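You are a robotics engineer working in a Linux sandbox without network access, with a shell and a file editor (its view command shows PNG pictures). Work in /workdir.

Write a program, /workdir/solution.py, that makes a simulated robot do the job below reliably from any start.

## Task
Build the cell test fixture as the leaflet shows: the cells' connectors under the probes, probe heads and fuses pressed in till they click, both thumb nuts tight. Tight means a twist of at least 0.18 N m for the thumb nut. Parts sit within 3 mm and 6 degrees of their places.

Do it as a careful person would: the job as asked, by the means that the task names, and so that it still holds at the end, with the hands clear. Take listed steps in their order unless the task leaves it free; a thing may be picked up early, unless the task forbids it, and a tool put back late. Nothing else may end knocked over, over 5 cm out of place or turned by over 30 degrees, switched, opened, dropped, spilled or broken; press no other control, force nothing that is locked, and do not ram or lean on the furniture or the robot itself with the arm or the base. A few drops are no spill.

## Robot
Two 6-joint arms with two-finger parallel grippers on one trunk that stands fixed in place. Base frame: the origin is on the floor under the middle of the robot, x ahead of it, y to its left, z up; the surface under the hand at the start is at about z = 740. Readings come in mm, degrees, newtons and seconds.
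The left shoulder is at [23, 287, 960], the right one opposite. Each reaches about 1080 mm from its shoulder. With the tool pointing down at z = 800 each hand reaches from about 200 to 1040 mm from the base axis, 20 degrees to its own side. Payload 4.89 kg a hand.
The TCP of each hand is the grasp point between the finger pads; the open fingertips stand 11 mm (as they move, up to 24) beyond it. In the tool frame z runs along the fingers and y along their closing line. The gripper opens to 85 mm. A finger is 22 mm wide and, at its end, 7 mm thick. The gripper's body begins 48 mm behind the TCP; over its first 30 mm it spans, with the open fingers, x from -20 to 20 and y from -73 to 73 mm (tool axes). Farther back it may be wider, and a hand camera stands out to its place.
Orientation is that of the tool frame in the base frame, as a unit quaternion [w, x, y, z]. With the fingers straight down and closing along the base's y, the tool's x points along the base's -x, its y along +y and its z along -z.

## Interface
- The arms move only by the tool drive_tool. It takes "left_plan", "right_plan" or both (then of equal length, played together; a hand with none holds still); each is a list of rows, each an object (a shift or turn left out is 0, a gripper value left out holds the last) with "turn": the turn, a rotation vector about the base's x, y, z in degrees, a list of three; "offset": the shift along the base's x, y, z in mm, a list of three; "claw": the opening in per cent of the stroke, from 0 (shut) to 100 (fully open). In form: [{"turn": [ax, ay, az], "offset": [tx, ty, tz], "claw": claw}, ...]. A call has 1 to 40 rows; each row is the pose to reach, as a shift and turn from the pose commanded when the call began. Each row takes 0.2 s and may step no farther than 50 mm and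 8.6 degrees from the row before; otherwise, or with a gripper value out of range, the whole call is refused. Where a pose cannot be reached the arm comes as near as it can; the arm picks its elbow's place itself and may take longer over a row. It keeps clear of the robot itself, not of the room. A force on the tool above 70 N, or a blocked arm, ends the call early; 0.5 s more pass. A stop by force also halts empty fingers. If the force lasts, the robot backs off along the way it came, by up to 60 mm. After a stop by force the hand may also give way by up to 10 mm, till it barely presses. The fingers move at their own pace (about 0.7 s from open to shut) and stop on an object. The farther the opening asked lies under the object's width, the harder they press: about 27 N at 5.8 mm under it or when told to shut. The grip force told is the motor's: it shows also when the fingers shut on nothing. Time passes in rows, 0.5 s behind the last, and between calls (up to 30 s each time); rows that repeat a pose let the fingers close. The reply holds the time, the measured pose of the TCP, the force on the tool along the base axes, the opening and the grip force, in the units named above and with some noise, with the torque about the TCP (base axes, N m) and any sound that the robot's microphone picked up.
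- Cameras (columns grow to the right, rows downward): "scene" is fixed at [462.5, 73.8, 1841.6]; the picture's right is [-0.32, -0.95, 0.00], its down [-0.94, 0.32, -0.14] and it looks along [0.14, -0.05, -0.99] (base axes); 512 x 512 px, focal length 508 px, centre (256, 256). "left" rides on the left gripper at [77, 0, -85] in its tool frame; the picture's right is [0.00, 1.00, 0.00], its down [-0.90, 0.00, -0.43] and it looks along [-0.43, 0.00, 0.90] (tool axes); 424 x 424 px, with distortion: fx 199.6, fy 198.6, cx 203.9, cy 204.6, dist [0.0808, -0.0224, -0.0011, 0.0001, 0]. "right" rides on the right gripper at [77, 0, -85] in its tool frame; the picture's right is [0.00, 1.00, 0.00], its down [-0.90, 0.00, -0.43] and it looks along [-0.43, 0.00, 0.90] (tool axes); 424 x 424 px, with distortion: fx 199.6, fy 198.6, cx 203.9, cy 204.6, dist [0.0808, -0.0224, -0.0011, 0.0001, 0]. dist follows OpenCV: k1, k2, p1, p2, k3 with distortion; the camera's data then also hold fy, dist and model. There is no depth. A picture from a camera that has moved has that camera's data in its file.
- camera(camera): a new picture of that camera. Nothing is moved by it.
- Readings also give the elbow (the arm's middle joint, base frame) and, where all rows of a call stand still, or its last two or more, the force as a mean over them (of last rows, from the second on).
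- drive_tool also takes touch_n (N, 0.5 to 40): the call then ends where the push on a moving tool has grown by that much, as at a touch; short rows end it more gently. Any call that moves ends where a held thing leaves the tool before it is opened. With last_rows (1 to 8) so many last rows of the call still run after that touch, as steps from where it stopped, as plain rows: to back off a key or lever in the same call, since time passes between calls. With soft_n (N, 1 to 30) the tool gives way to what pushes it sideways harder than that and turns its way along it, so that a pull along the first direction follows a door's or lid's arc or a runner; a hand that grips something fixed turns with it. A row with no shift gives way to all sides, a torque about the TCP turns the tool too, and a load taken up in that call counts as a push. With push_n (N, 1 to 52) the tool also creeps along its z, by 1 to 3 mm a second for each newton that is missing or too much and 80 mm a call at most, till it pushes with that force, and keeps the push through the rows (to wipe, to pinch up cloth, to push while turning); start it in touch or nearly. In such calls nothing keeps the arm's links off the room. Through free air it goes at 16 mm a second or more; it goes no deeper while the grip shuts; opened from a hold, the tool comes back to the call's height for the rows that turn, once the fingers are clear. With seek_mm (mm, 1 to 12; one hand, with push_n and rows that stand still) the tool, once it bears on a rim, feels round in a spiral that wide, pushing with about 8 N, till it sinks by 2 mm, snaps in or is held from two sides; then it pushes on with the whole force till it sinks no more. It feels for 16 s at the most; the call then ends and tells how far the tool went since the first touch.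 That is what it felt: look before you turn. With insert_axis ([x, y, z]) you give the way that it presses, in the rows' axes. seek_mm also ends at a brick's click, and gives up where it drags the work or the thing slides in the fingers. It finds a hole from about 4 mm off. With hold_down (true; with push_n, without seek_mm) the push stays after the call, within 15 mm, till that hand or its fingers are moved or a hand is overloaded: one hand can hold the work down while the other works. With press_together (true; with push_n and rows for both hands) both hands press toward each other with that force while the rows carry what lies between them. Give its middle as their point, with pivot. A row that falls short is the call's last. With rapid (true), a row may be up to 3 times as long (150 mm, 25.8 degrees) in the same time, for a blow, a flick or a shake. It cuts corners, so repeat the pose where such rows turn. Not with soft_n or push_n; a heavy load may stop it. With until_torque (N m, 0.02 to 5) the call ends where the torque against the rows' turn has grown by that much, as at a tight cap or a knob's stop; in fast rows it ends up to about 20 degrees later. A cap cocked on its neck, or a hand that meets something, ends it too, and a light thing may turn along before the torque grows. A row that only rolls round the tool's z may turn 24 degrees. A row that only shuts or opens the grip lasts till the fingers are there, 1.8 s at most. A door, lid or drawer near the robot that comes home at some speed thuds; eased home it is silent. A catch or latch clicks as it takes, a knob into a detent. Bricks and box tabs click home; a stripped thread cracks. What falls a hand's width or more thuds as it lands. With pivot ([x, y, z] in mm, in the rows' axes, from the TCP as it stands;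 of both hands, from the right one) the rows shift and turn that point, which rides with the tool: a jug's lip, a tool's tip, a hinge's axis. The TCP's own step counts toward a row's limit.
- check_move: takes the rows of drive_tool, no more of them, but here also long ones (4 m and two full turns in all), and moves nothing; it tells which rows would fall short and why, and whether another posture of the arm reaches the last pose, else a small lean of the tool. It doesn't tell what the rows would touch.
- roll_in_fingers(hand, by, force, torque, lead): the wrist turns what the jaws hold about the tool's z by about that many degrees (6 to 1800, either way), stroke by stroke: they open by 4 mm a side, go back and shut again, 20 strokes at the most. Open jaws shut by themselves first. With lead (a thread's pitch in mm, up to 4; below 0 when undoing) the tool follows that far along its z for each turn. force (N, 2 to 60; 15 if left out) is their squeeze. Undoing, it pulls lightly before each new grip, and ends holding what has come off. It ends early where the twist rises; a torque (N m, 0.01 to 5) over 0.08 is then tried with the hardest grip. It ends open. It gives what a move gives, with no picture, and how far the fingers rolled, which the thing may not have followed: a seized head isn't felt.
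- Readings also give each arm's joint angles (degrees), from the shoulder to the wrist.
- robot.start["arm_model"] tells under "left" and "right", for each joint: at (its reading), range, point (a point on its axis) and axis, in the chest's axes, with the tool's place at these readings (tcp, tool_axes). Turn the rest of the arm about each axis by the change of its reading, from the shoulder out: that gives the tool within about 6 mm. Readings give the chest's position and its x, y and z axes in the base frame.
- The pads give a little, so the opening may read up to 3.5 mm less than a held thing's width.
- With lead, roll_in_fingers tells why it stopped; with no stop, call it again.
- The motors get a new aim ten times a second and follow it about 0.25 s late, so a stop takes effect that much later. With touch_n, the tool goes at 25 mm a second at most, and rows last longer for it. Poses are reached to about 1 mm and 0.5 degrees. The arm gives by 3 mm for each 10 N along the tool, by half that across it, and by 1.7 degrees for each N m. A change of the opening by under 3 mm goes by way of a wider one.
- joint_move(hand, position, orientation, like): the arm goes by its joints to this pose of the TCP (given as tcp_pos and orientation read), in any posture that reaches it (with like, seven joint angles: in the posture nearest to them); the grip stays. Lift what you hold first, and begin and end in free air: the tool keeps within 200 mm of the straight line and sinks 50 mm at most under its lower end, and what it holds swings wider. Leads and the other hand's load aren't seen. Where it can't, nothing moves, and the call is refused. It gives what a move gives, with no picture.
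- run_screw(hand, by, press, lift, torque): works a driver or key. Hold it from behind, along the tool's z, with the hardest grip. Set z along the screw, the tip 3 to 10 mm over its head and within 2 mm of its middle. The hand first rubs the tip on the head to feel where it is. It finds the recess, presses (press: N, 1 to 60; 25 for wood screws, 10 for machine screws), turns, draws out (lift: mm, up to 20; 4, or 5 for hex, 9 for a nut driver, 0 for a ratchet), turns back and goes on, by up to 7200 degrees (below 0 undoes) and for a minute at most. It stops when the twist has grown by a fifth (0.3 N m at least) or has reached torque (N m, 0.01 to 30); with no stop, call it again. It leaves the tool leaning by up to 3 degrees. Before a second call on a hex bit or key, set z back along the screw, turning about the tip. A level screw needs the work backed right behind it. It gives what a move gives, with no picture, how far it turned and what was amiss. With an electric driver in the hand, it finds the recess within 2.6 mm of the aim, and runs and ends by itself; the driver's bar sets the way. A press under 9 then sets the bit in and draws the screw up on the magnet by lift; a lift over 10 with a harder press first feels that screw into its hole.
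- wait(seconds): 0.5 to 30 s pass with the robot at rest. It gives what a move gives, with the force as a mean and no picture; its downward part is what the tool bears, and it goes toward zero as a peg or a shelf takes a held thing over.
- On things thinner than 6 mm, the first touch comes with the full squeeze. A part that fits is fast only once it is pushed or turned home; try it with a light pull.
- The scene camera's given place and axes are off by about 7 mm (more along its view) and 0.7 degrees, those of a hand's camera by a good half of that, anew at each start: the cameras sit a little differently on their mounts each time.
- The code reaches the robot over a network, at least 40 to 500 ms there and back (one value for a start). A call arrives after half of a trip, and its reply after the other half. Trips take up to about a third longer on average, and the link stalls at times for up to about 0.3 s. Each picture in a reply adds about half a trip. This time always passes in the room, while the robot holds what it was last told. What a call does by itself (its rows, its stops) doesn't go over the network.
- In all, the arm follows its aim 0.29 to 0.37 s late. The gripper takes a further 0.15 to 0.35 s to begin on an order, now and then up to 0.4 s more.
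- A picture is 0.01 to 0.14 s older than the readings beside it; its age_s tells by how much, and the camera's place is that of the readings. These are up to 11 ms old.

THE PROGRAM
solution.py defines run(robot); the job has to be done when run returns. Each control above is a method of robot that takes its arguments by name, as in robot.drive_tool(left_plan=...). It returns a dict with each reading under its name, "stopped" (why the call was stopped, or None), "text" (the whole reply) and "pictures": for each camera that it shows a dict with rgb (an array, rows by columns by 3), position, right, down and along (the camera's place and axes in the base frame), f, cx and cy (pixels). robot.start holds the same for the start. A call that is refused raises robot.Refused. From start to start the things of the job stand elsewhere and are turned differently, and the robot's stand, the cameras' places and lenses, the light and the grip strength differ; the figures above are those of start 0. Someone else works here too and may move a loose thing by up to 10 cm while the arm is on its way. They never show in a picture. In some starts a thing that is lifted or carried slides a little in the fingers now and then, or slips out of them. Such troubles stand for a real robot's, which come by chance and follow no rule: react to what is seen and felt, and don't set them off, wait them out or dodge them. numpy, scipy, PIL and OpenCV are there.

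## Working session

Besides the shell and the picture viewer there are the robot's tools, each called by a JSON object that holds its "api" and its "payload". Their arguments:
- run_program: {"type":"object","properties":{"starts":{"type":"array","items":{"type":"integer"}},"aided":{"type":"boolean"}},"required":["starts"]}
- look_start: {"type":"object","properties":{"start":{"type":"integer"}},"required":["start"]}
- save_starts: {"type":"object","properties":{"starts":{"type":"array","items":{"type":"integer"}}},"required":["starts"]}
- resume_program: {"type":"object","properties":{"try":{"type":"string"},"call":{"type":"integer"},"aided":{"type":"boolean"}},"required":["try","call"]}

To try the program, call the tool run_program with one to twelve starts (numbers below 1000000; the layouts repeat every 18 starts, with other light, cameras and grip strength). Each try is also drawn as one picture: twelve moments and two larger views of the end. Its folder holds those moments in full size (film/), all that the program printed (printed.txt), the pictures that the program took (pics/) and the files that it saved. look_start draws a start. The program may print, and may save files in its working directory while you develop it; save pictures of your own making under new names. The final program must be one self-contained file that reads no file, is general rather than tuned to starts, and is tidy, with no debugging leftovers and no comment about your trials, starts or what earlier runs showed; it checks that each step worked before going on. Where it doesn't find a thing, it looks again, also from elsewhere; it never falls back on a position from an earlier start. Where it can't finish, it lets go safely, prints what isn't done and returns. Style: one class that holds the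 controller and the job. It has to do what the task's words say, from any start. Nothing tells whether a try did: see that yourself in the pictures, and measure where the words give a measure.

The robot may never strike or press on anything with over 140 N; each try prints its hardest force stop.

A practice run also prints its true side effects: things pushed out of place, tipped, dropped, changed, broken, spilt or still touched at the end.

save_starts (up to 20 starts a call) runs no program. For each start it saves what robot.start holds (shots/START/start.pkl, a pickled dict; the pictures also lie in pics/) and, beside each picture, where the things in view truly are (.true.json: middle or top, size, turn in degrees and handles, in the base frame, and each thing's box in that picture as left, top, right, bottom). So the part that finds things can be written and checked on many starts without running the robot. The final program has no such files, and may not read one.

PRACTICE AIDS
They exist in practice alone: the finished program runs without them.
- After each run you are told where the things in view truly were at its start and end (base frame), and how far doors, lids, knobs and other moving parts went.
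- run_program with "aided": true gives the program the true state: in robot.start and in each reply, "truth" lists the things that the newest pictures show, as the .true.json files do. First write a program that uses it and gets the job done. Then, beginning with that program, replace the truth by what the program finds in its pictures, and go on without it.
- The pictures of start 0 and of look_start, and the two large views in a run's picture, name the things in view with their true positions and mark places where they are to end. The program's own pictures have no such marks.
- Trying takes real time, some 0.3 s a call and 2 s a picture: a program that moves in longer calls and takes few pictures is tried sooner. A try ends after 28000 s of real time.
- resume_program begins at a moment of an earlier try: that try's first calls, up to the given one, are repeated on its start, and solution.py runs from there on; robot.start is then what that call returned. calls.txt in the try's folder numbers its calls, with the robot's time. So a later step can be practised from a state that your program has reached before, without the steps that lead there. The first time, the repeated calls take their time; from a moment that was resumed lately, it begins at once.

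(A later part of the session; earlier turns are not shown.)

```bash
cd /workdir; sed -n 430,840p src/e_job.py
```

```text
        outward = leans is LEVEL and pose[1, 2] * SIDES[hand] > 0
        if outward or not leans[0] <= tilt <= leans[1] or abs(pose[2, 1]) > 0.75:
            return np.inf
        arm = self.arm(pose, hand)
        spare = min(arm.spare, self.arm(shift(z=rise) @ pose, hand).spare + 6)
        spin = abs(coordinates(pose, arm.heading)[5] - arm.heading)
        if spare < 0 or spin > 168 - 0.4 * tilt or tilt > 25 and distance(
                CAMERA_SHAPE[:1], carry(inverse(pose), arm.joints[1:])) < JOINT_RADIUS + 10:
            return np.inf
        mishaps = sum(length((pose - other)[:3, 3]) < 150 and length(turn_between(pose, other)) < 15
                      for other in self.mishaps)
        return min(tilt, abs(90 - tilt) if leans is LEVEL else tilt) + (spin / 60) ** 2 + max(
            0, 30 - spare) / 4 + 40 * mishaps

    def crowding(self, hand, pose, opening, points):
        """What the things round a tool pose cost; infinite where they or the table are in the way."""
        gap = np.inf
        if lowest_of_hand(pose, opening) < self.level() - 1:
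            return gap
        for way in (shift(z=3) @ pose, shift(z=25) @ pose, pose @ shift(z=-25)):
            gap = min(gap, self.clearance(way, opening, points, hand, loaded=False))
            if gap < 2:
                return np.inf
        return 60 / gap

    def easiest(self, hand, poses, opening, points, rise, leans, costs=0):
        """The cost and the index of the tool pose that is best to work at."""
        strains = np.array([self.strain(hand, pose, rise, leans) for pose in poses]) + costs
        best = np.inf, 0
        for index in np.argsort(strains):
            if strains[index] + 2 >= best[0]:
                break
            best = min(best, (strains[index] + self.crowding(hand, poses[index], opening, points),
                              index))
        return best

    def target(self, place, hand, grasp, width, points):
        """The cost and the index of the easiest pose of a place for a part in this grasp."""
        return self.easiest(hand, [placed(place, pose) @ grasp for pose in place.poses], width + 8,
                            points, place.entry + 10, place.leans, place.costs)

    def best_move(self, part, pose, place):
        """The cost of the easiest way to bring a part from a pose to a place, and that way."""
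        kind, points, options = part.kind, self.obstacles(part), []
        sources = alike(kind, pose)
        stances = [levelled(kind, source) for source in sources]
        flips = (0, 180) if kind.symmetry == 360 or place.poses[0][2, 2] < 0.9 else (0,)
        for grip, flip, angle in product(kind.grips, flips, range(-180, 180, 10)):
            axis = (turn(z=grip.direction + flip - 90) @ turn(y=angle))[:3, 2]
            here = min(tilt_of(source[:3, :3] @ axis) for source in sources)
            there = tilt_of(place.poses[0][:3, :3] @ axis)
            if here <= STEEP[1] and place.leans[0] <= there <= place.leans[1]:
                least = grip.cost + here + (0 if place.leans is LEVEL else there)
                options.append((least + np.min(place.costs), grip, flip, angle))
        best = np.inf, None
        for least, grip, flip, angle in sorted(options):
            if least + 4 >= best[0]:
                break
            grasps = [grasp_on(kind, grip, flip, angle, [stance, place.poses[0]])
                      for stance in stances]
            tools = [source @ grasp for source, grasp in zip(sources, grasps)]
            for hand, (margin, extra) in product(SIDES, ((14, 0), (7, 15))):
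                cost, opening = grip.cost + extra + 2 * (hand != self.hand), grip.width + margin
                if least + extra >= best[0]:
                    continue
                here, index = self.easiest(hand, tools, opening, points, 50, STEEP)
                if cost + here < best[0] and fits_hand(kind, grip, grasps[index]):
                    cost += here + self.target(place, hand, grasps[index], grip.width, points)[0]
                    if cost < best[0]:
                        best = cost, Move(hand, grip, opening, sources[index], grasps[index])
        return best

    def relays(self, part, stance):
        """The places where a part can rest in this stance, to be taken anew."""
        kind = part.kind
        if kind in PLUGS and stance[2, 2] > 0.9 and self.holder.pose is not None:
            depth = kind.blocks[0].foot
            pockets = [shift(x, 0, HOLDER.height - depth)
                       for x in (HEAD_POCKETS if kind is HEAD else FUSE_POCKETS)]
            for pocket in sorted(pockets, key=lambda pose: abs((self.holder.pose @ pose)[1, 3])):
                yield Place(self.holder, alike(kind, pocket), depth, STEEP)
            return
        for near in RELAYS:
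            spot = shift(*self.free_spot(near, kind.radius + 50, part))
            yield Place(None, [spot @ turn(z=yaw) @ rested(kind, stance)
                               for yaw in range(0, 360, 30)], 0, STEEP)

    def advances(self, part, stance):
        """The places that bring a part in this stance nearer to being fitted, its seat first."""
        kind = part.kind
        yield Place(self.base, alike(kind, part.seat), part.entry, (0, 5 if kind is NUT else 25))
        if abs(stance[2, 2]) < 0.5:
            yield from self.relays(part, np.eye(4))
        elif stance[2, 2] < 0 and not kind.reversible:
            lying = kind.stances[1:-1]
            yield from chain(*zip(*(self.relays(part, other) for other in lying)))
            if not lying:
                middle = shift(*MEETING) @ shift(z=self.level())
                yield Place(None, [middle @ turn(z=MEETING_HEADING + side) @ ON_END @ turn(z=yaw)
                                   for side in (0, 180) for yaw in range(0, 360, 90)], 0, LEVEL)

    def next_cost(self, part, pose):
        """What it costs to bring a part on from this pose."""
        costs = (self.best_move(part, pose, place)[0]
                 for place in islice(self.advances(part, levelled(part.kind, pose)), 3))
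        return next((cost for cost in costs if cost < np.inf), np.inf)

    def places(self, part, stance):
        """Where a part in this stance may go next: its seat, or best a place to get on from."""
        yield next(self.advances(part, stance))
        relays = []
        for place in chain(islice(self.advances(part, stance), 1, None), self.relays(part, stance)):
            relays.append(place)
            poses = [placed(place, pose) for pose in place.poses]
            if not part.kind.symmetry and abs(poses[0][2, 2]) > 0.9:
                poses = poses[:1]
            yield place if place.leans is LEVEL else place._replace(
                costs=np.array([self.next_cost(part, pose) for pose in poses]))
        yield from relays

    def plan(self, part):
        """The move that brings a part to the best place that it can get to, if there is one."""
        moves = (self.best_move(part, part.pose, place)[1]
                 for place in self.places(part, levelled(part.kind, part.pose)))
        return next((move for move in moves if move), None)

    def choose_place(self):
        """The best place for the part in the hand, and its pose there."""
        held, points = self.held, self.obstacles()
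        for place in islice(self.places(held.part, held.stance), held.tries >= 3, None):
            cost, index = self.target(place, self.hand, inverse(held.pose), held.width, points)
            if cost < np.inf:
                return place, place.poses[index]
        raise Setback("there is no place for it")

    # ------------------------------------------------------------ taking a part

    def confirm(self, part, limits):
        """Measures a part anew, and makes sure that it is still about where it was."""
        change = self.sight(part, self.look())
        if change is None:
            self.lose(part, part.pose[:3, 3])
            raise Setback("it is not where it was")
        if any(change > limits):
            raise Setback("it is not quite where it was")

    def take(self, part, move):
        self.use(move.hand)
        part.pose = move.source
        self.travel(self.above(part.pose @ move.grasp, move.opening))
        self.grip(move.opening)
        self.confirm(part, (10, 15))
        self.go(part.pose @ move.grasp @ shift(z=-standoff(part.kind, move.grip, move.grasp)))
        self.confirm(part, (2.5, 6))
        self.close_on(part, move)

    def close_on(self, part, move):
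        """Brings the open fingers round a part and shuts them."""
        kind, start, goal = part.kind, self.tool(), part.pose @ move.grasp
        self.move(goal @ shift(z=-1), touch_n=6)
        self.settle(goal, np.array([[0, 0, 20]]), (1.2, 0.8))
        if (inverse(goal) @ self.tool())[2, 3] > -3:
            self.grip(0)
        if not -4.5 < self.opening() - move.grip.width < 2.5:
            self.lose(part, part.pose[:3, 3])
            self.grip(move.opening)
            self.go(start)
            raise self.mishap(goal, "the fingers did not close on it")
        pose = inverse(move.grasp)
        pose[[0, 2], 3] = (inverse(self.tool()) @ part.pose)[[0, 2], 3]
        self.held = SimpleNamespace(part=part, kind=kind, grip=move.grip, width=self.opening(),
                                    pose=pose, stance=levelled(kind, part.pose), tries=0)

    def check_hold(self, view):
        """Measures how the part now sits between the fingers, in which it may have slid."""
        held, tool = self.held, self.tool()
        views = [SimpleNamespace(**{**vars(view), "blockers": view.blockers[:1]})]
        pitch = min(2, 40 / held.kind.radius)
        best = fit(held.kind, tool @ held.pose, views, [], [1.5, 0.5, 0.5, 0, pitch, 0.5], axes=tool)
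        if best.support < CLEAR:
            pad = shift(z=fingertip(held.width) - 6)
            slides = product((-5, 0, 5), (0, 4), (-6, 0, 6))
            other = max((fit(held.kind, tool @ pad @ motion([x, 0, z, 0, angle, 0]) @ inverse(pad)
                             @ held.pose, views, [], [3, 0.5, 2, 0, 5, 0.5], axes=tool)
                         for x, z, angle in slides), key=lambda match: match.support)
            if other.support > max(FAIR, best.support + 0.15):
                best = other
        if best.support > FAINT:
            held.pose = inverse(tool) @ best.pose

    def hand_over(self, pose):
        """Passes the held part, at this pose, to the other hand, which takes it by its top."""
        held, part, giver = self.held, self.held.part, self.hand
        held.tries += 1
        self.travel(pose @ inverse(held.pose))
        self.check_hold(self.look())
        tips = carry(turn(z=90 - held.grip.direction) @ inverse(held.pose),
                     [0, 0, fingertip(held.width)])
        grip = held.grip._replace(along=tips[0] + (-28 if tips[0] > -12 else 28), low=-2)
        part.pose, self.held, self.hand = self.tool() @ held.pose, None, OTHER[giver]
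        grasp = min((grasp_on(part.kind, grip, flip, 0, [np.eye(4)]) for flip in (0, 180)),
                    key=lambda grasp: self.strain(self.hand, part.pose @ grasp, 0, LEVEL))
        try:
            self.travel(part.pose @ grasp @ shift(z=-110))
            self.grip(grip.width + 14)
            self.go(part.pose @ grasp @ shift(z=-35))
            self.close_on(part, Move(self.hand, grip, grip.width + 14, part.pose, grasp))
            self.held.stance, self.held.tries = np.eye(4), 3
        finally:
            keeper, held = (self.hand, self.held) if self.held else (giver, held)
            self.hand, self.held = OTHER[keeper], None
            self.grip(held.width + 14)
            self.go(self.tool() @ shift(z=-90))
            self.park()
            self.hand, self.held = keeper, held

    def best_drag(self, part):
        """The cost of the best way to slide a part clear, and its hand, tool pose and shift."""
        kind, points = part.kind, self.obstacles(part)
        body, middle = carry(part.pose, kind.body), carry(part.pose, kind.middle)
        spot = shift(*middle[:2], body[length((body - middle)[:, :2]) < 12, 2].max() + 6)
        walls = points[points[:, 2] > body[:, 2].min() + 2]
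        options = [(np.inf, None, None, None)]
        for span, azimuth in product((35, 70), range(0, 360, 30)):
            way = carry(turn(z=azimuth), [span, 0, 0])
            gaps = [distance(kind.blocks, carry(inverse(shift(*share * way) @ part.pose), walls))
                    for share in np.linspace(0, 1, 8)]
            if min(gaps) < min(gaps[0], 3) - 1.5:
                continue
            for hand in SIDES:
                heading = self.arm(spot @ DOWN, hand).heading
                poses = [spot @ turn(z=heading) @ turn(y=-lean) @ turn(z=spin) @ DOWN
                         @ shift(z=-fingertip(0)) for lean in (0, 15, 30) for spin in (0, 90, -90)]
                ends = [self.easiest(hand, [shift(*way) @ pose], 0, points, 50, STEEP)[0]
                        for pose in poses]
                cost, index = self.easiest(hand, poses, 0, points, 50, STEEP, ends)
                spare = self.arm(shift(*way) @ spot @ DOWN, hand).spare
                cost += span / 10 - 2 * min(gaps[-1], 25) - min(spare, 30) / 2
                options.append((cost, hand, poses[index], way))
        return min(options, key=lambda option: option[0])

    def drag(self, part):
        """Slides a part that no hand can take toward the open table, with shut fingers on it."""
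        cost, hand, pose, way = self.best_drag(part)
        if cost < np.inf:
            self.use(hand)
            self.travel(self.above(pose, STROKE / 2))
            self.confirm(part, (5, 10))
            self.grip(0)
            self.go(shift(z=6) @ pose)
            self.push(5, 12)
            self.push(6, 20, way)
            self.go(shift(z=25) @ self.tool())
            part.pose = shift(*way) @ part.pose
        self.lose(part, part.pose[:3, 3])
        raise Setback("no hand could take it where it lay")

    # ------------------------------------------------------------ putting a part

    def align(self, place, pose):
        """Brings the held part just over a place. Gives the tool's pose for the part to sit there."""
        held = self.held

        def goal():
            return placed(place, pose) @ inverse(held.pose)

        def check(limit):
            view = self.look()
            self.check_hold(view)
            change = self.sight(place.anchor, view) if place.anchor else [0]
            if change is None:
                self.locate(place.anchor, place.anchor.pose[:3, 3])
            if change is None or change[0] > limit:
                raise Setback(f"the {place.anchor.kind.name} is not where it was")

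        self.travel(self.above(goal()))
        check(10)
        self.go(shift(z=place.entry + 9) @ goal())
        check(2.5)
        self.settle(shift(z=place.entry + 4) @ goal(), carry(held.pose, held.kind.body),
                    (0.55 if place.anchor else 2.0, 2.0))
        return goal()

    def lower(self, goal, entry, play):
        """Lowers the held part till the tool is within play of its goal, feeling for the way in."""
        self.push(5, min(40, int(entry / 1.4) + 9))
        for options in ({}, {"seek_mm": 2}, {}, {"seek_mm": 4}, {}) if entry else ():
            if (self.tool() - goal)[2, 3] > play:
                self.push(9, 8, **options)
        if entry and (self.tool() - goal)[2, 3] > max(play + 2, entry / 3):
            raise self.mishap(goal, "it does not go in")

    def press_home(self, goal):
        for force in (10, 16, 24, 34):
            self.push(force, 8)
            if self.clicked:
                return True
        return (self.tool() - goal)[2, 3] < 1.5

    def tighten(self, goal):
        self.held.part.pose, self.held = goal @ self.held.pose, None
        for _ in range(6):
            self.reading = self.robot.roll_in_fingers(
                hand=self.hand, by=1800, torque=NUT_TORQUE, lead=NUT_LEAD)
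            self.aims[self.hand], self.sunk = self.tool(), 0.0
            if "torque asked for" in self.reading["text"]:
                return True
        return False

    def release(self, held, goal):
        held.part.pose, self.held = goal @ held.pose, None
        self.grip(held.width + 8)
        self.go(self.tool() @ shift(z=-standoff(held.kind, held.grip, inverse(held.pose)) - 6))

    def height_in_seat(self, part):
        """How far a part that is on its post or in its socket stands over its seat, else None."""
        seat = self.base.pose @ part.seat
        offset = carry(part.pose, part.kind.middle) - carry(seat, part.kind.middle)
        in_line = length(offset[:2]) < 3 and apart(part.kind, seat, part.pose)[1] < 10
        return offset[2] if in_line and 7 < part.entry > offset[2] else None

    def put(self):
        """Puts the held part on its seat, or in a place from which it can be taken anew."""
        held = self.held
        height = None if held.tries else self.height_in_seat(held.part)
        if height is not None:
            self.fasten(shift(z=-height) @ self.tool())
            return
        place, pose = self.choose_place()
        self.rise()
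        self.check_hold(self.look())
        if place.leans is LEVEL:
            self.hand_over(pose)
        elif place.anchor is self.base:
            self.fasten(self.align(place, pose))
        else:
            goal = self.align(place, pose)
            self.lower(goal, place.entry, 2)
            self.release(held, goal)

    def fasten(self, goal):
        """Lowers the held part into its seat, makes it fast there and lets it go."""
        held, part, kind = self.held, self.held.part, self.held.kind
        held.tries, self.clicked = held.tries + 1, False
        self.lower(goal, part.entry, 7 if kind in FASTENED else 2)
        if kind in FASTENED:
            done = self.tighten(goal) if kind is NUT else self.press_home(goal)
        else:
            done = (self.tool() - goal)[2, 3] < 2.2
        self.release(held, goal)
        if not done or kind not in FASTENED and self.looks_wrong(part):
            self.lose(part, part.pose[:3, 3])
            raise Setback("it may not sit right")
        part.fitted = True

    def looks_wrong(self, part):
        match = self.measure(part, part.pose, self.look(), depth=0.5)
        if match.support < FAINT:
            return part.kind.radius > 25
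        return match.support > FAIR and any(apart(part.kind, part.pose, match.pose) > (2.5, 5))

    # ------------------------------------------------------------ the whole job

    def advance(self, part):
        """Brings a part one move nearer to being fitted. Tells if it is fitted."""
        if not self.held:
            if part.pose is None:
                self.seek(part)
            error = apart(part.kind, self.base.pose @ part.seat, part.pose)
            if part.kind not in FASTENED and all(error < (2.5, 5)):
                part.fitted = True
                return True
            move = self.plan(part)
            if move is None:
                self.drag(part)
            self.take(part, move)
        self.put()
        return part.fitted

    def withdraw(self):
        """Puts down what the hand holds, and takes the hand out of the way."""
        if self.held:
            self.held.tries = 3
            self.put()
        self.park()
        return not self.held

    def persist(self, name, times, step, *arguments):
        """Repeats a step till it tells that it is done, and tells whether it did."""
        self.mishaps = []
        for _ in range(times):
            try:
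                if step(*arguments):
                    return True
            except (Setback, self.robot.Refused) as setback:
                print(f"{name}: {setback}")
        return False

    def build(self):
        if self.persist("survey", 3, self.survey):
            for part in self.parts:
                if not self.persist(part.kind.name, 20, self.advance, part):
                    break
        self.persist("withdrawing", 4, self.withdraw)
        missing = [part.kind.name for part in self.parts if not part.fitted]
        print(f"Not fitted: {', '.join(missing)}." if missing else "The fixture is built.")


def run(robot):
    FixtureBuilder(robot).build()
```

```bash
cd /workdir; cat tmp/debug.py; cat tmp/v.py tmp/off.py tmp/t_hold.py tmp/show.sh; ls runs
```

```text
import pickle as _pk, traceback as _tb, time as _tm
_print = print
_LOG = open('log.txt', 'w'); _FITS = []
NAMES={'base':'fixture base','long nest':'long cell nest','short nest':'short cell nest','long cell':'long reference cell','short cell':'short reference cell','sleeve':'spacer sleeve','bar':'probe bar','bush':'clamp bush','red fuse':'red fuse plug','yellow fuse':'yellow fuse plug'}
def _log(*a): _print(*a, file=_LOG, flush=True)
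def _r(v, n=1): return ','.join(f'{x:.{n}f}' for x in np.ravel(v))
def _p(p): return 'None' if p is None else f'({_r(p[:3,3])} y{yaw_of(p):.1f} t{tilt_of(p[:3,2]):.1f})'
class _Proxy:
    def __init__(s, r): s.r = r; s.start = r.start; s.Refused = r.Refused; s.n = 0; s.truth = []; s.b = None; s.keys = set(r.start)
    def __getattr__(s, name):
        f = getattr(s.r, name)
        def call(**k):
            o = f(**k); s.n += 1; h = s.b.hand
            if name == 'camera':
                s.truth = o.get('truth', []); return o
            opts = {a: b for a, b in k.items() if 'plan' not in a and a not in('insert_axis','hand')}
            rows = k.get(h + '_plan', [{}])
            extra = [l for l in o['text'].split('\n') if not l.startswith(('clock', 'left_', 'right_', 'chest', 'left joints', 'right joints'))]
            _log(f"  #{s.n} {h[0]} {name[:4]} n{len(rows)}", 'claw%.0f' % rows[-1]['claw'] if 'claw' in rows[-1] else _r(rows[-1].get('offset', [])), opts or '', '->', _r(o[h + '_tcp_pos']), 'F', _r(o[h + '_force']), 'T', _r(o[h + '_wrist_torque'], 2), 'w', o[h + '_width'], o[h + '_grasp_force'], ' | '.join(extra))
            return o
        return call
def _true(kind, pose):
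    c = [t for t in _R.truth if t['name'] == NAMES.get(kind.name, kind.name)]
    if not c or pose is None: return ''
    mid = carry(pose, [0, 0, kind.height / 2]); t = min(c, key=lambda t: length(np.array(t['centre']) - mid))
    return f"err {_r(mid - t['centre'])} yaw {wrapped((yaw_of(pose) - t['yaw']) * 360 / kind.symmetry) * kind.symmetry / 360 if kind.symmetry else 0:.1f} tilt {t['tilt']}"
def _plain(blockers): return [([tuple(b) for b in B], P) for B, P in blockers]
_fit0, _search0, _view0, _rec0 = fit, search, make_view, recognise
_QUIET = [0]
def make_view(*a):
    v = _view0(*a); v.n = _R.n; v.hand = _R.b.hand; v.truth = _R.truth; return v
def recognise(*a):
    _QUIET[0] = 1; t = _tm.process_time(); o = _rec0(*a); _QUIET[0] = 0
    _log(f'    recognise {_tm.process_time() - t:.0f}s', '' if o is None else f'sup {_fit0(a[0], o, a[1], a[2], [0] * 6, (1.5,)).support:.2f}'); return o
def fit(kind, pose, views, blockers, spread, *a, **k):
    m = _fit0(kind, pose, views, blockers, spread, *a, **k)
    if _QUIET[0] or spread[0] == 3: return m
    tool = _R.b.tool(); held = _R.b.held and _R.b.held.part.kind is kind and not blockers
    d = (m.pose - pose)[:3, 3]
    _log(f"    {'HOLD' if held else 'fit'} {kind.name} v{[v.n for v in views]} {_p(m.pose)} sup {m.support:.2f} d {_r(d @ tool[:3, :3])} rot {_r(turn_between(pose, m.pose) @ tool[:3, :3])}", _true(kind, m.pose))
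    _FITS.append(dict(kind=kind.name, start=pose, out=m.pose, sup=m.support, held=bool(held), tool=tool, spread=spread, truth=_R.truth, blockers=_plain(blockers), views=[dict(n=v.n, hand=v.hand, mount=v.mount.copy(), blockers=_plain(v.blockers)) for v in views]))
    return m
def search(kind, stance, views, blockers, middle, span, *a, **k):
    sc, pose = _search0(kind, stance, views, blockers, middle, span, *a, **k)
    _log(f"    search {kind.name} span {span} {sc:.2f} {_p(pose)}"); return sc, pose
def _wrap(name, before=None, after=None):
    f = getattr(FixtureBuilder, name)
    def g(s, *a, **k):
        if before:
            t = before(s, *a)
            if t: _log(t)
        s._t = _tm.process_time(); s._h = s.held and s.held.pose; o = f(s, *a, **k)
        if after:
            t = after(s, o, *a)
            if t: _log(t)
        return o
    setattr(FixtureBuilder, name, g)
_RESUME = None
_STATES, _VIEWS, _CASES = {}, {}, []
def _pack(v): return dict(vars(v), tones=None, mount=v.mount.copy(), blockers=_plain(v.blockers))
def _things(s): return [{k: v for k, v in vars(t).items() if k != 'kind'} for t in s.things]
def _save(s, p):
    s._cur = [t is p for t in s.things].index(True)
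    if s.held: return None
    for v in s.views:
        if v.n not in _VIEWS: _VIEWS[v.n] = _pack(v)
    _STATES[_R.n] = dict(n=_R.n, aims=dict(s.aims), mounts=s.mounts, levels=s.levels, hand=s.hand, outline=s.outline, shoulders=s.shoulders, things=_things(s), views=[v.n for v in s.views])
    return f'== {p.kind.name} at #{_R.n} t={s.reading["clock"]} cpu {_tm.process_time():.0f}'
def _load(s):
    states, views = _pk.load(open(f'/workdir/runs/{_RESUME[0]}/states.pkl', 'rb')); st = states[_RESUME[1]]; _R.n = st['n']
    for k in ('aims', 'mounts', 'levels', 'hand', 'outline', 'shoulders'): setattr(s, k, st[k])
    for t, d in zip(s.things, st['things']): vars(t).update(d)
    s.views = [SimpleNamespace(**dict(views[n], tones=tones_of(views[n]['rgb']), blockers=[([Block(*b) for b in B], P) for B, P in views[n]['blockers']])) for n in st['views']]
    FixtureBuilder.survey = lambda s: True
    adv = FixtureBuilder.advance; FixtureBuilder.advance = lambda s, p: p.fitted or adv(s, p)
_wrap('advance', _save)
_wrap('plan', None, lambda s, m, p: f'  PLAN {m.hand} {tuple(round(g, 1) for g in m.grip[:5])} open {m.opening - m.grip.width:.0f} lean {tilt_of(-m.grasp[:3,2]):.0f}/{tilt_of(-(m.source @ m.grasp)[:3,2]):.0f} from {_p(m.source)} {_tm.process_time() - s._t:.0f}s' if m else '  PLAN none')
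_wrap('choose_place', None, lambda s, o: f'  PLACE {o[0].anchor.kind.name if o[0].anchor else "table"} {_p(o[1])} {_tm.process_time() - s._t:.0f}s')
_wrap('locate', None, lambda s, o, t, *a: f'  LOCATE {o} {_p(t.pose)} {_true(t.kind, t.pose)}')
_wrap('calibrate', None, lambda s, o: f'  CAL {s.hand} level {s.level():.2f} mount {_r(s.mounts[s.hand], 2)}')
_wrap('release', lambda s, h, g: f'  LEFT {(s.tool() - g)[2, 3]:.1f}')
_wrap('check_hold', None, lambda s, o, v: length((s.held.pose - s._h)[:3, 3]) > 3 and f'  SLID {_r((s.held.pose - s._h)[:3, 3])} {_r(turn_between(s._h, s.held.pose))}')
_wrap('hand_over', lambda s, p: '  HANDOVER'); _wrap('drag', lambda s, p: '  DRAG')
_lr0 = FixtureBuilder.look_round
def _lr(s, place, stations):
    views = _lr0(s, place, stations)
    _CASES.append(dict(n=_R.n, place=place, part=getattr(s, '_cur', None), level=s.level(), outline=s.outline, truth=[v.truth for v in views], things=_things(s), views=[_pack(v) for v in views]))
    return views
FixtureBuilder.look_round = _lr
_run0 = run
def run(robot):
    global _R
    _R = _Proxy(robot); init = FixtureBuilder.__init__
    def keep(s, r):
        _R.b = s
        if _RESUME and 'arm_model' not in r.start: r.start = dict(r.start, arm_model={h: {'point': [[0, 0, 0]]} for h in SIDES})
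        init(s, r)
        if _RESUME: _load(s)
    FixtureBuilder.__init__ = keep
    t = _tm.process_time()
    def say(text):
        _log('!!', text)
        if text[0].isupper(): _print(text)
    globals()['print'] = say
    try: _run0(_R)
    except Exception: _log(_tb.format_exc()); _print(_tb.format_exc()[-150:])
    _log(f'END calls {_R.n} cpu {_tm.process_time() - t:.0f}')
    _pk.dump(_FITS, open('fits.pkl', 'wb')); _pk.dump((_STATES, _VIEWS), open('states.pkl', 'wb')); _pk.dump(_CASES, open('cases.pkl', 'wb'))
import sys; sys.path.insert(0,'/workdir/tmp')
import cv2,numpy as np,glob
# v.py RUN call1 call2 ... : contact sheet of pictures (by CALL number); optional crop=x0,y0,size
run=sys.argv[1]; ims=[]; crop=None
calls=[int(l.split()[0].rstrip(':.')) for l in open(f'{run}/calls.txt') if 'camera' in l]
files=sorted(f for f in glob.glob(f'{run}/pics/*.png') if not f.split('/')[-1].startswith('000'))
calls=calls[-len(files):]
args=[a for a in sys.argv[2:] if not a.startswith('crop')]
for a in sys.argv[2:]:
    if a.startswith('crop'): crop=[int(v) for v in a[5:].split(',')]
S=480 if len(args)>2 else 600
for n in args:
    im=cv2.imread(files[calls.index(int(n))])
    if crop: im=im[crop[1]:crop[1]+crop[2],crop[0]:crop[0]+crop[2]]
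    im=cv2.resize(im,(S,S),interpolation=cv2.INTER_CUBIC); cv2.putText(im,n,(5,20),0,0.7,(0,0,255),2); ims.append(im)
k=2 if len(ims) in (1,2,4) else 3
while len(ims)%k: ims.append(ims[0]*0)
cv2.imwrite('/workdir/tmp/a.png',np.vstack([np.hstack(ims[i:i+k]) for i in range(0,len(ims),k)]))
"""Offline helpers: load the sources and a saved state."""
import glob,pickle,sys,os,json
exec('\n\n'.join(open(f).read() for f in sorted(glob.glob('/workdir/src/*.py'))))
def load_state(run,n):
    states,views=pickle.load(open(f'/workdir/runs/{run}/states.pkl','rb')); st=states[n]
    start=pickle.load(open('/workdir/shots/0/start.pkl','rb'))
    s=FixtureBuilder(SimpleNamespace(start=start))
    for k in ('aims','mounts','levels','hand','outline','shoulders'): setattr(s,k,st[k])
    for t,d in zip(s.things,st['things']): vars(t).update(d)
    s.views=[SimpleNamespace(**dict(views[n],rgb=views[n]['rgb'],tones=tones_of(views[n]['rgb'].astype(np.float32)),blockers=[([Block(*b) for b in B],P) for B,P in views[n]['blockers']])) for n in st['views']]
    return s
def r(v,n=1): return ','.join(f'{x:.{n}f}' for x in np.ravel(v))
def p(q): return 'None' if q is None else f'({r(q[:3,3])} y{yaw_of(q):.1f} t{tilt_of(q[:3,2]):.1f})'
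NAMES={'base':'fixture base','long nest':'long cell nest','short nest':'short cell nest','long cell':'long reference cell','short cell':'short reference cell','sleeve':'spacer sleeve','bar':'probe bar','bush':'clamp bush','red fuse':'red fuse plug','yellow fuse':'yellow fuse plug'}
_START=pickle.load(open('/workdir/shots/0/start.pkl','rb'))
def case_list(pattern='013_*'):
    out=[]
    for f in sorted(glob.glob(f'/workdir/runs/{pattern}/cases.pkl')):
        seen=set()
        for c in pickle.load(open(f,'rb')):
            if c['part'] is None: continue
            c['name']=f.split('/')[-2].replace('_start','s')+f"#{c['n']}"; c['again']=c['part'] in seen; seen.add(c['part']); out.append(c)
    return out
def open_case(c):
    s=FixtureBuilder(SimpleNamespace(start=_START)); s.outline=c['outline']; s.levels=dict.fromkeys(SIDES,c['level'])
    for t,d in zip(s.things,c['things']): vars(t).update(d)
    views=[SimpleNamespace(**dict(v,rgb=v['rgb'],tones=tones_of(v['rgb'].astype(np.float32)),blockers=[([Block(*b) for b in B],P) for B,P in v['blockers']])) for v in c['views']]
    part=s.things[c['part']]; s.hand=views[0].hand
    cand=[t for T in c['truth'] for t in T if t['name']==NAMES.get(part.kind.name,part.kind.name)]
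    others=[carry(t.pose,[0,0,t.kind.height/2]) for t in s.parts if t.kind is part.kind and t is not part and t.pose is not None]
    cand=[t for t in cand if all(length(o-t['centre'])>8 for o in others)]
    true=min(cand,key=lambda t:length(t['centre'][:2]-c['place'][:2]),default=None)
    return s,part,views,true
def crop(view,point,size=150,zoom=1,draw=None):
    im=view.rgb.astype(np.uint8)[...,::-1].copy(); u=project(view,np.array(point,float))
    k=zoom; M=np.array([[k,0,size*k/2-u[0]*k],[0,k,size*k/2-u[1]*k]]); im=cv2.warpAffine(im,M,(int(size*k),)*2,flags=cv2.INTER_CUBIC)
    if draw is not None:
        for q in project(view,draw): cv2.circle(im,tuple(np.round((q*k+M[:,2])*16).astype(int)),6,(255,0,255),-1,cv2.LINE_AA,4)
    return im
def sheet(ims,k,f='/workdir/tmp/a.png'):
    ims=list(ims)
    while len(ims)%k: ims.append(ims[0]*0)
    cv2.imwrite(f,np.vstack([np.hstack(ims[i:i+k]) for i in range(0,len(ims),k)]))
exec(open('/workdir/tmp/off.py').read())
KINDS={k.name:k for k in [BASE,HOLDER]+[k for k,_,_ in STEPS]}
for run in sorted(glob.glob(f'/workdir/runs/{sys.argv[1]}')):
    F=pickle.load(open(run+'/fits.pkl','rb')); seq=[]; out=[]
    for f in F:
        k=KINDS[f['kind']]
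        if f['held']:
            c=[t for t in f['truth'] if t['name']==NAMES.get(k.name,k.name)]
            if not c: continue
            mid=carry(f['out'],[0,0,k.height/2]); t=min(c,key=lambda t:length(t['centre']-mid))
            seq.append((f['views'][0]['n'],k.name,carry(inverse(f['tool']),t['centre']),f['sup'],t['tilt'],carry(inverse(f['tool']),mid),tilt_of(f['out'][:3,2])))
        elif k.grips and seq:
            d=np.array([q[2]-seq[0][2] for q in seq])
            if np.abs(d).max()>1.7 or min(q[3] for q in seq)<.7 or max(abs(q[4]-q[6]) for q in seq)>2.6:
                print(run[-7:],seq[0][1],seq[0][0],' | '.join(f'{r(q[2]-seq[0][2])} e{r(q[5]-q[2],0)} s{q[3]:.2f} t{q[4]}/{q[6]:.0f}' for q in seq))
            seq=[]
#!/bin/bash
# compact log: drops plain free moves
awk -v from="${2:-==}" 'index($0,from){on=1} on' $1/log.txt | grep -vE '^  #[0-9]+ . driv n[0-9]+ (-?[0-9.,-]+|claw100)  -> .* [0-9.]+ $' | grep -vE "touch_n.* [0-9.]+ $" | sed -e 's/ T [-0-9.,]* w/ w/' -e 's/0.0,0.0,0.0 //' -e 's/ t0.0)/)/g' -e 's/ tilt 0$//' | cut -c1-${3:-170}
002_start1
003_start4
004_start4
005_start4
006_start4
007_start4
008_start18
008_start19
008_start20
008_start21
008_start22
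008_start23
008_start24
008_start25
008_start26
009_start3
010_start3
011_start3
011_start8
012_start0
012_start2
012_start5
012_start8
013_start1
013_start10
013_start4
013_start6
013_start7
013_start9
014_start2
015_start0
015_start1
015_start14
015_start5
015_start8
```

```bash
cd /workdir; python3 tmp/t_hold.py '015_*' | cut -c1-260; python3 tmp/v.py runs/015_start14 298 302 304 crop130,170,160; grep -n -A45 '== probe head' runs/015_start14/log.txt | sed -n 30,110p | cut -c1-200
```

```text
_start0 long cell 141 0.0,0.0,0.0 e-3,-1,1 s0.95 t11/12 | -1.1,-1.2,2.6 e-2,0,-1 s0.85 t3/1 | -0.4,-1.3,2.7 e-4,0,-0 s0.85 t2/1
_start0 bar 256 0.0,0.0,0.0 e-0,-0,0 s0.68 t0/0 | 0.2,-0.1,-0.2 e-1,-0,0 s0.77 t0/1 | -0.0,0.7,0.3 e-0,-1,-0 s0.79 t1/1
_start0 thumb nut 396 0.0,0.0,0.0 e-0,-0,1 s0.70 t0/0 | 0.7,-0.1,-0.0 e-3,-1,4 s0.91 t1/1 | 0.9,-0.6,-0.3 e-3,-0,4 s0.94 t0/0
_start0 red fuse 445 0.0,0.0,0.0 e0,0,0 s0.65 t1/0 | -0.1,0.1,0.2 e-4,0,4 s0.84 t4/0 | -0.4,0.6,0.4 e-4,-0,4 s0.87 t4/0
_start1 short cell 239 0.0,0.0,0.0 e-2,-1,1 s0.88 t0/1 | -0.1,0.6,0.3 e-2,-2,1 s0.52 t1/0 | -0.2,-0.2,-0.3 e-6,-0,10 s0.68 t3/0
_start1 probe head 360 0.0,0.0,0.0 e-1,0,1 s0.53 t0/1 | -0.2,0.2,0.3 e-5,0,3 s0.63 t11/1 | -0.2,0.2,0.5 e-6,0,2 s0.78 t17/0
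start14 probe head 298 0.0,0.0,0.0 e0,1,-0 s0.72 t1/1 | 0.4,0.5,0.1 e0,0,0 s0.91 t8/1 | 0.2,1.2,-0.6 e0,-0,1 s0.79 t9/1
_start5 bush 365 0.0,0.0,0.0 e-1,0,-0 s0.85 t2/0 | 0.2,-0.0,0.7 e-0,-0,-1 s0.95 t3/0 | -0.2,0.4,-0.5 e-0,-0,0 s0.89 t3/0
_start8 short nest 97 0.0,0.0,0.0 e2,0,-1 s0.83 t0/0 | 0.1,-0.7,0.2 e3,-0,-1 s0.57 t0/1 | 0.2,-0.2,0.1 e3,-1,-1 s0.61 t1/1
_start8 probe head 263 0.0,0.0,0.0 e-1,-1,1 s0.79 t0/1 | -0.4,-0.2,0.0 e0,-1,1 s0.74 t0/1 | 0.1,0.0,0.2 e-6,-0,5 s0.63 t9/0
_start8 red fuse 398 0.0,0.0,0.0 e-2,-0,1 s0.78 t1/1 | -0.8,-0.1,4.1 e1,-0,-3 s0.82 t0/1 | 0.1,-0.2,4.3 e0,0,-4 s0.80 t0/0
318-  #260 r driv n2 claw33  -> 845.5,6.6,820.7 F 0.3,-0.6,0.2 T -0.02,0.01,0.01 w 28.0 0.1 
319-  #261 r driv n2 -0.0,0.4,32.9  -> 845.1,7.8,848.2 F 0.2,-0.2,0.0 T 0.03,-0.01,-0.01 w 28.0 0.2 
320:== probe head at #261 t=498.1 cpu 39
321-  PLAN right (0, 26.0, 29.6, 0, 23.5) open 14 lean 20/20 from (1043.6,-304.6,740.0 y107.6 t0.0) 1s
322-  #262 r driv n2 -0.2,0.3,8.0  -> 844.9,7.7,855.8 F 0.1,0.3,0.7 T -0.01,-0.01,-0.01 w 28.0 0.0 
323-  #263 r driv n14 195.8,-313.2,-0.2  -> 1041.4,-303.9,855.1 F -0.7,-1.7,0.2 T 0.00,-0.01,0.01 w 28.0 0.0 
324-  #264 r driv n2 -0.3,-0.8,-35.7  -> 1042.6,-306.2,819.2 F 0.2,-0.6,-0.5 T -0.01,-0.01,0.02 w 28.0 0.0 
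325-  #265 r driv n2 claw47  -> 1042.7,-306.1,819.2 F -0.5,-0.3,-0.3 T -0.02,0.01,0.01 w 40.1 0.1 
326-    fit probe head v[266] (1044.5,-306.5,739.7 y116.6 t0.0) sup 0.73 d -0.2,-2.1,0.4 rot -3.1,0.0,-8.4 err -0.5,-0.5,-0.5 yaw -2.4 tilt 0
327-    search probe head span 20 0.97 (1043.1,-307.1,740.0 y119.0 t0.0)
328-    fit probe head v[266] (1044.6,-306.5,739.6 y117.6 t0.0) sup 0.73 d -1.4,0.1,0.9 rot 0.5,-0.0,1.2 err -0.4,-0.5,-0.6 yaw -1.4 tilt 0
329-  #267 r driv n3 -6.8,-5.5,-8.7  -> 1035.0,-311.6,811.5 F 0.5,0.1,-0.2 T 0.07,0.00,0.00 w 40.1 0.2 
330-    fit probe head v[268] (1045.4,-306.0,739.2 y119.2 t0.0) sup 0.88 d -0.8,0.0,0.9 rot -0.9,-0.0,-2.5 err 0.4,-0.0,-1.0 yaw 0.2 tilt 0
331-  #269 r driv n2 7.6,3.8,-21.3 {'touch_n': 6} -> 1041.9,-306.9,789.7 F -0.1,0.8,-0.2 T -0.01,-0.01,0.01 w 40.1 0.0 
332-  #270 r driv n2 0.6,-0.2,-0.5 {'touch_n': 6} -> 1042.3,-308.0,789.7 F 0.6,-0.3,0.0 T -0.02,-0.01,0.00 w 40.1 0.1 
333-  #271 r driv n2 claw0  -> 1042.3,-308.1,789.7 F 0.1,-0.3,0.8 T 0.01,-0.01,0.03 w 26.0 25.5 
334-  PLACE parts holder (-75.0,0.0,4.0 y180.0 t0.0) 1s
335-  #272 r driv n3 -5.3,-0.9,56.1  -> 1036.2,-309.9,845.7 F 0.2,0.1,-0.3 T -0.03,0.03,0.01 w 26.0 25.5 
336-    HOLD probe head v[273] (1040.0,-308.1,795.4 y119.0 t0.6) sup 0.72 d -0.5,-0.2,-0.0 rot -0.0,0.5,0.1 err 1.2,0.0,-0.8 yaw -0.0 tilt 1
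337-  #274 r driv n10 -291.4,148.7,-0.3  -> 744.4,-161.6,846.5 F 1.3,0.4,-0.6 T -0.02,0.03,0.03 w 26.0 26.2 
338-    HOLD probe head v[275] (749.4,-161.8,796.2 y90.3 t0.1) sup 0.74 d -0.2,-0.1,0.1 rot -0.0,0.1,0.0 err 1.5,-0.8,-1.0 yaw 0.3 tilt 1
339-    fit parts holder v[275] (750.2,-235.7,740.3 y-90.0 t0.0) sup 1.00 d -0.1,0.1,-0.2 rot 0.0,-0.0,0.0 
340-  #276 r driv n2 0.2,0.7,-20.3  -> 743.6,-161.0,825.6 F 0.2,1.0,-1.0 T -0.01,-0.01,0.01 w 26.0 26.1 
341-    HOLD probe head v[277] (748.7,-161.3,775.1 y89.7 t0.2) sup 0.76 d 0.0,-0.1,0.2 rot -0.0,0.2,0.1 err 0.8,-0.4,-1.1 yaw -0.3 tilt 1
342-    fit parts holder v[277] (750.1,-236.0,740.0 y-89.8 t0.0) sup 0.98 d 0.2,-0.3,0.3 rot -0.1,0.0,-0.2 
343-  #278 r driv n2 0.2,0.1,-4.2 {'touch_n': 6} -> 744.4,-159.8,821.3 F 0.9,-0.2,-0.6 T -0.02,0.01,0.02 w 26.0 26.1 
344-  #279 r driv n2 0.1,-0.4,-2.1 {'touch_n': 6} -> 744.4,-160.0,819.2 F 0.3,-0.5,0.3 T 0.02,0.01,0.01 w 26.0 26.1 
345-  #280 r driv n2 0.1,-0.3,2.4 {'touch_n': 6} -> 745.0,-159.7,821.4 F -0.2,0.0,-0.1 T -0.01,-0.02,0.02 w 26.0 25.8 
346-  #281 r driv n2 -0.2,-0.5,-2.5 {'touch_n': 6} -> 745.5,-160.7,819.3 F 1.0,-1.0,0.0 T 0.04,-0.01,-0.02 w 26.0 25.7 
347-  #282 r driv n2 -0.5,0.0,2.8 {'touch_n': 6} -> 745.2,-160.9,821.9 F 0.7,-0.6,-0.3 T 0.02,-0.01,0.00 w 26.0 25.5 
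348-  #283 r driv n24 0.0,0.0,0.0 {'push_n': 5} -> 745.5,-160.6,794.1 F -1.0,-0.2,5.5 T -0.03,0.03,-0.01 w 26.0 25.8 
349-  LEFT -0.3
350-  #284 r driv n2 claw40  -> 745.5,-160.6,794.1 F -0.1,-0.1,1.0 T 0.02,0.00,0.02 w 33.8 0.0 
351-  #285 r driv n2 -9.6,-0.1,28.2  -> 734.8,-160.5,818.7 F -0.5,-0.4,0.4 T 0.02,0.01,0.01 w 33.8 0.0 
352:== probe head at #285 t=539.0 cpu 43
353-  PLAN left (90, 19.6, 29.6, 0, 23.5) open 14 lean 0/0 from (749.8,-161.0,744.0 y-89.8 t0.0) 0s
354-  #286 r driv n2 -0.6,0.1,9.3  -> 734.2,-160.9,827.3 F -0.1,-0.5,0.8 T 0.00,0.00,0.03 w 33.8 0.1 
355-  #287 r driv n6 -0.3,-0.2,192.2  -> 737.7,-163.5,1020.3 F 0.0,0.2,-0.8 T -0.01,-0.02,0.01 w 33.8 0.2 
356-  #288 r driv n13 -307.7,-316.5,-0.2  -> 428.9,-476.9,1021.4 F -0.5,-0.7,0.1 T 0.01,-0.02,-0.01 w 33.8 0.0 
357-  #289 l driv n18 289.8,-614.6,0.1  -> 716.5,-135.5,1019.9 F -0.1,0.4,0.9 T 0.02,0.00,0.02 w 36.2 0.1 
358-  #290 l driv n6 32.0,-25.7,-194.3  -> 749.9,-158.7,824.8 F -0.2,-0.2,0.0 T 0.02,-0.02,0.01 w 36.2 0.0 
359-    fit probe head v[291] (749.9,-160.8,744.4 y-89.7 t0.0) sup 0.98 d 0.3,0.1,-0.4 rot -0.0,0.0,-0.1 err 0.9,0.2,0.2 yaw 0.3 tilt 0
360-  #292 l driv n2 0.0,-0.9,-11.2  -> 750.3,-160.8,814.1 F 0.1,-0.1,-0.3 T 0.00,0.00,-0.02 w 36.2 0.2 
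361-    fit probe head v[293] (749.8,-160.8,744.6 y-89.8 t0.0) sup 0.89 d -0.0,-0.1,-0.2 rot 0.0,0.0,0.2 err 0.8,0.2,0.4 yaw 0.2 tilt 0
362-  #294 l driv n2 -0.3,-0.0,-20.8 {'touch_n': 6} -> 751.3,-162.1,793.7 F -0.4,0.7,0.0 T -0.01,0.03,0.03 w 36.2 0.0 
363-  #295 l driv n2 -0.8,0.6,-0.8 {'touch_n': 6} -> 750.7,-161.6,792.8 F 0.3,0.4,0.3 T -0.02,0.00,0.00 w 36.2 0.1 
364-  #296 l driv n2 claw0  -> 750.6,-161.6,792.8 F -0.9,-0.5,1.0 T 0.03,0.01,0.01 w 20.2 26.5 
365-  PLACE base (-34.0,42.5,32.0 y0.0 t0.0) 0s
366-  #297 l driv n3 0.4,-0.4,50.5  -> 751.4,-160.3,842.6 F 0.6,0.2,-0.7 T 0.00,0.00,-0.04 w 20.2 25.7 
367-    HOLD probe head v[298] (751.9,-160.3,794.3 y-89.6 t1.1) sup 0.72 d -0.9,0.2,0.1 rot -0.0,-1.2,0.0 err 0.8,0.0,0.1 yaw 0.4 tilt 1
368-  #299 l driv n3 0.4,0.6,41.7  -> 752.0,-160.1,883.3 F -0.2,-0.9,-0.7 T 0.04,0.00,-0.03 w 20.2 25.3 
369-  #300 l driv n8 93.2,236.4,0.7  -> 844.8,75.6,884.3 F 0.1,0.7,-0.9 T 0.01,-0.05,0.02 w 20.2 25.8 
370-  #301 l driv n2 0.0,0.3,-24.8  -> 844.2,76.2,860.5 F -1.0,0.0,0.1 T 0.00,-0.01,0.00 w 20.2 26.2 
371-    HOLD probe head v[302] (844.3,73.7,812.0 y-89.9 t1.3) sup 0.91 d 0.8,0.2,-0.2 rot -0.0,1.4,0.0 err 0.4,0.3,-0.2 yaw 0.1 tilt 8
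372-    fit base v[302] (802.7,38.9,739.9 y-89.9 t0.0) sup 0.98 d -0.2,0.1,0.1 rot 0.0,0.0,0.0 err -0.3,-1.1,-0.1 yaw 0.1 tilt 0
373-  #303 l driv n2 0.2,0.2,-8.7  -> 844.4,76.9,851.7 F 0.3,0.1,-0.7 T 0.00,-0.01,0.01 w 20.2 25.5 
374-    HOLD probe head v[304] (844.9,73.4,803.2 y-89.8 t0.5) sup 0.79 d -0.1,0.2,-0.0 rot -0.0,0.4,0.0 err -0.0,0.3,-1.0 yaw 0.2 tilt 9
375-    fit base v[304] (802.7,38.9,739.9 y-90.0 t0.0) sup 0.95 d 0.0,-0.0,0.0 rot 0.0,0.0,0.1 err -0.3,-1.1,-0.1 yaw 0.0 tilt 0
376-  #305 l driv n2 0.0,0.1,-4.2 {'touch_n': 6} -> 845.0,75.9,848.3 F 0.4,0.5,0.3 T -0.01,-0.03,0.01 w 20.2 25.8 
377-  #306 l driv n2 -0.2,0.4,-2.6 {'touch_n': 6} -> 845.3,76.0,845.6 F 0.0,-0.1,1.2 T 0.02,0.00,0.03 w 20.2 25.4 
378-  #307 l driv n2 -0.3,0.4,2.2 {'touch_n': 6} -> 844.6,76.8,847.3 F -0.5,-1.2,0.3 T 0.01,0.00,0.01 w 20.2 26.3 
379-  #308 l driv n24 0.0,0.0,0.0 {'push_n': 5} -> 845.2,77.1,834.8 F 0.0,1.1,6.0 T -0.03,0.05,0.00 w 20.2 25.8 
380-  #309 l driv n8 0.0,0.0,0.0 {'push_n': 9} -> 845.1,77.1,834.7 F -0.3,1.9,10.2 T -0.07,0.04,0.03 w 20.2 25.8 
381-  #310 l driv n8 0.0,0.0,0.0 {'push_n': 9, 'seek_mm': 2} -> 844.4,78.3,823.2 F 0.5,0.9,0.0 T 0.14,-0.03,0.02 w 20.2 26.3 the left tool went since the first touch: [-0.8, 1.1, -11.6] | stopped in r
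382-  #311 l driv n8 0.0,0.0,0.0 {'push_n': 10} -> 845.3,78.0,822.1 F -1.3,-0.5,9.3 T 0.19,0.09,-0.02 w 20.2 25.3 
383-  #312 l driv n8 0.0,0.0,0.0 {'push_n': 16} -> 845.4,77.6,821.0 F -0.9,-1.0,15.3 T 0.14,0.05,-0.01 w 20.2 25.8 
384-  #313 l driv n8 0.0,0.0,0.0 {'push_n': 24} -> 844.8,76.9,819.4 F -2.1,-3.4,23.7 T 0.18,0.19,-0.05 w 20.2 26.0 heard: snap
385-  LEFT -0.9
386-  #314 l driv n2 claw33  -> 844.8,76.9,819.1 F -0.3,0.1,0.2 T 0.02,-0.05,-0.02 w 28.0 0.1 heard: pop
387-  #315 l driv n2 -0.2,4.4,39.4  -> 844.5,82.7,843.2 F 0.0,0.8,0.5 T 0.00,-0.01,0.01 w 28.0 0.1 
388-== bush at #315 t=600.4 cpu 45
389-  PLAN right (90, 22, 5, 0, 1.5) open 14 lean 0/0 from (875.3,-126.8,740.0 y-30.0 t0.0) 0s
390-  #316 l driv n2 0.0,0.0,8.0  -> 844.7,82.4,851.5 F 0.0,0.7,1.2 T -0.01,0.02,0.02 w 28.0 0.1 
391-  #317 l driv n6 0.1,-0.2,168.6  -> 846.0,83.1,1020.4 F -0.3,-0.1,0.1 T 0.01,0.03,0.01 w 28.0 0.0 
392-  #318 l driv n16 -415.4,397.2,-0.2  -> 430.2,479.1,1022.7 F 0.4,0.7,-0.4 T -0.01,0.02,0.02 w 28.0 0.1 
393-  #319 r driv n16 441.1,350.0,0.6  -> 869.0,-126.6,1022.6 F -0.4,0.2,0.4 T 0.02,0.00,-0.05 w 33.8 0.2 
394-  #320 r driv n7 5.5,0.7,-204.2  -> 875.8,-126.1,817.4 F -0.5,-0.4,0.8 T -0.02,0.02,0.01 w 33.8 0.2 
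395-    fit bush v[321] (876.0,-126.4,740.3 y-30.0 t0.0) sup 1.00 d -0.4,0.7,-0.3 rot 0.0,-0.0,0.0 err -0.0,-0.4,0.3 yaw 0.0 tilt 0
396-  #322 r driv n2 0.4,0.1,-35.4  -> 876.3,-124.4,780.6 F 0.6,-0.4,0.1 T -0.04,0.01,-0.01 w 33.8 0.2 
397-    fit bush v[323] (876.0,-126.5,740.6 y-30.0 t0.0) sup 0.95 d -0.1,-0.1,-0.3 rot 0.0,-0.0,0.0 err -0.0,-0.5,0.6 yaw 0.0 tilt 0
```

View /workdir/tmp/a.png

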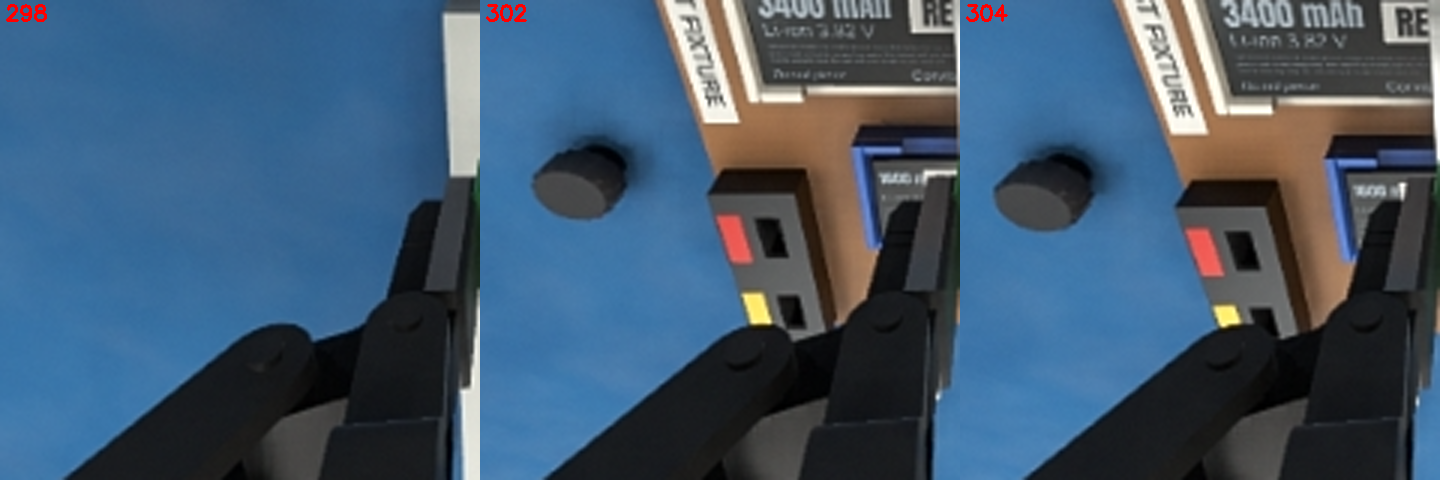

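```bash
cd /workdir; python3 tmp/v.py runs/015_start14 298 302 304 crop=150,200,110; cp tmp/a.png tmp/b.png;  python3 tmp/v.py runs/015_start1 360 364 366 crop=150,200,110 || grep -n 'HOLD probe' runs/015_start1/log.txt; python3 -c "
import cv2,numpy as np
cv2.imwrite('/workdir/tmp/a.png',np.vstack([cv2.imread('/workdir/tmp/b.png'),cv2.imread('/workdir/tmp/a.png')]))"
```

```text
438:    HOLD probe head v[360] (847.5,-100.7,793.4 y-72.4 t0.9) sup 0.53 d -0.5,0.1,0.0 rot -0.0,-0.8,-0.0 err 0.5,-0.4,-0.8 yaw 0.6 tilt 0
441:    HOLD probe head v[362] (617.6,168.7,812.3 y79.1 t0.6) sup 0.63 d -0.8,-0.4,-0.0 rot -0.0,-0.4,-0.1 err 0.6,4.5,-3.9 yaw 0.1 tilt 11
444:    HOLD probe head v[364] (614.8,167.7,803.0 y79.6 t0.2) sup 0.78 d -0.2,-0.3,-0.0 rot -0.0,0.1,-0.1 err 0.8,4.7,-3.2 yaw 0.6 tilt 17
473:    HOLD probe head v[388] (788.8,50.5,795.4 y59.5 t0.4) sup 0.77 d -0.4,-0.2,0.1 rot 0.0,-0.7,-0.1 err 0.8,0.4,0.2 yaw -0.5 tilt 0
475:    HOLD probe head v[390] (605.3,99.6,814.0 y79.9 t0.7) sup 0.78 d -0.3,-0.2,-0.1 rot 0.0,0.8,-0.0 err 0.3,0.8,-0.2 yaw -0.1 tilt 1
478:    HOLD probe head v[392] (604.8,99.3,804.3 y79.9 t0.3) sup 0.70 d 0.2,-0.1,-0.0 rot 0.0,0.3,-0.0 err 0.8,1.4,0.1 yaw -0.1 tilt 1Traceback (most recent call last):
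  File "/workdir/tmp/v.py", line 13, in <module>
    im=cv2.imread(files[calls.index(int(n))])
                        ~~~~~~~~~~~^^^^^^^^
ValueError: 366 is not in list
```

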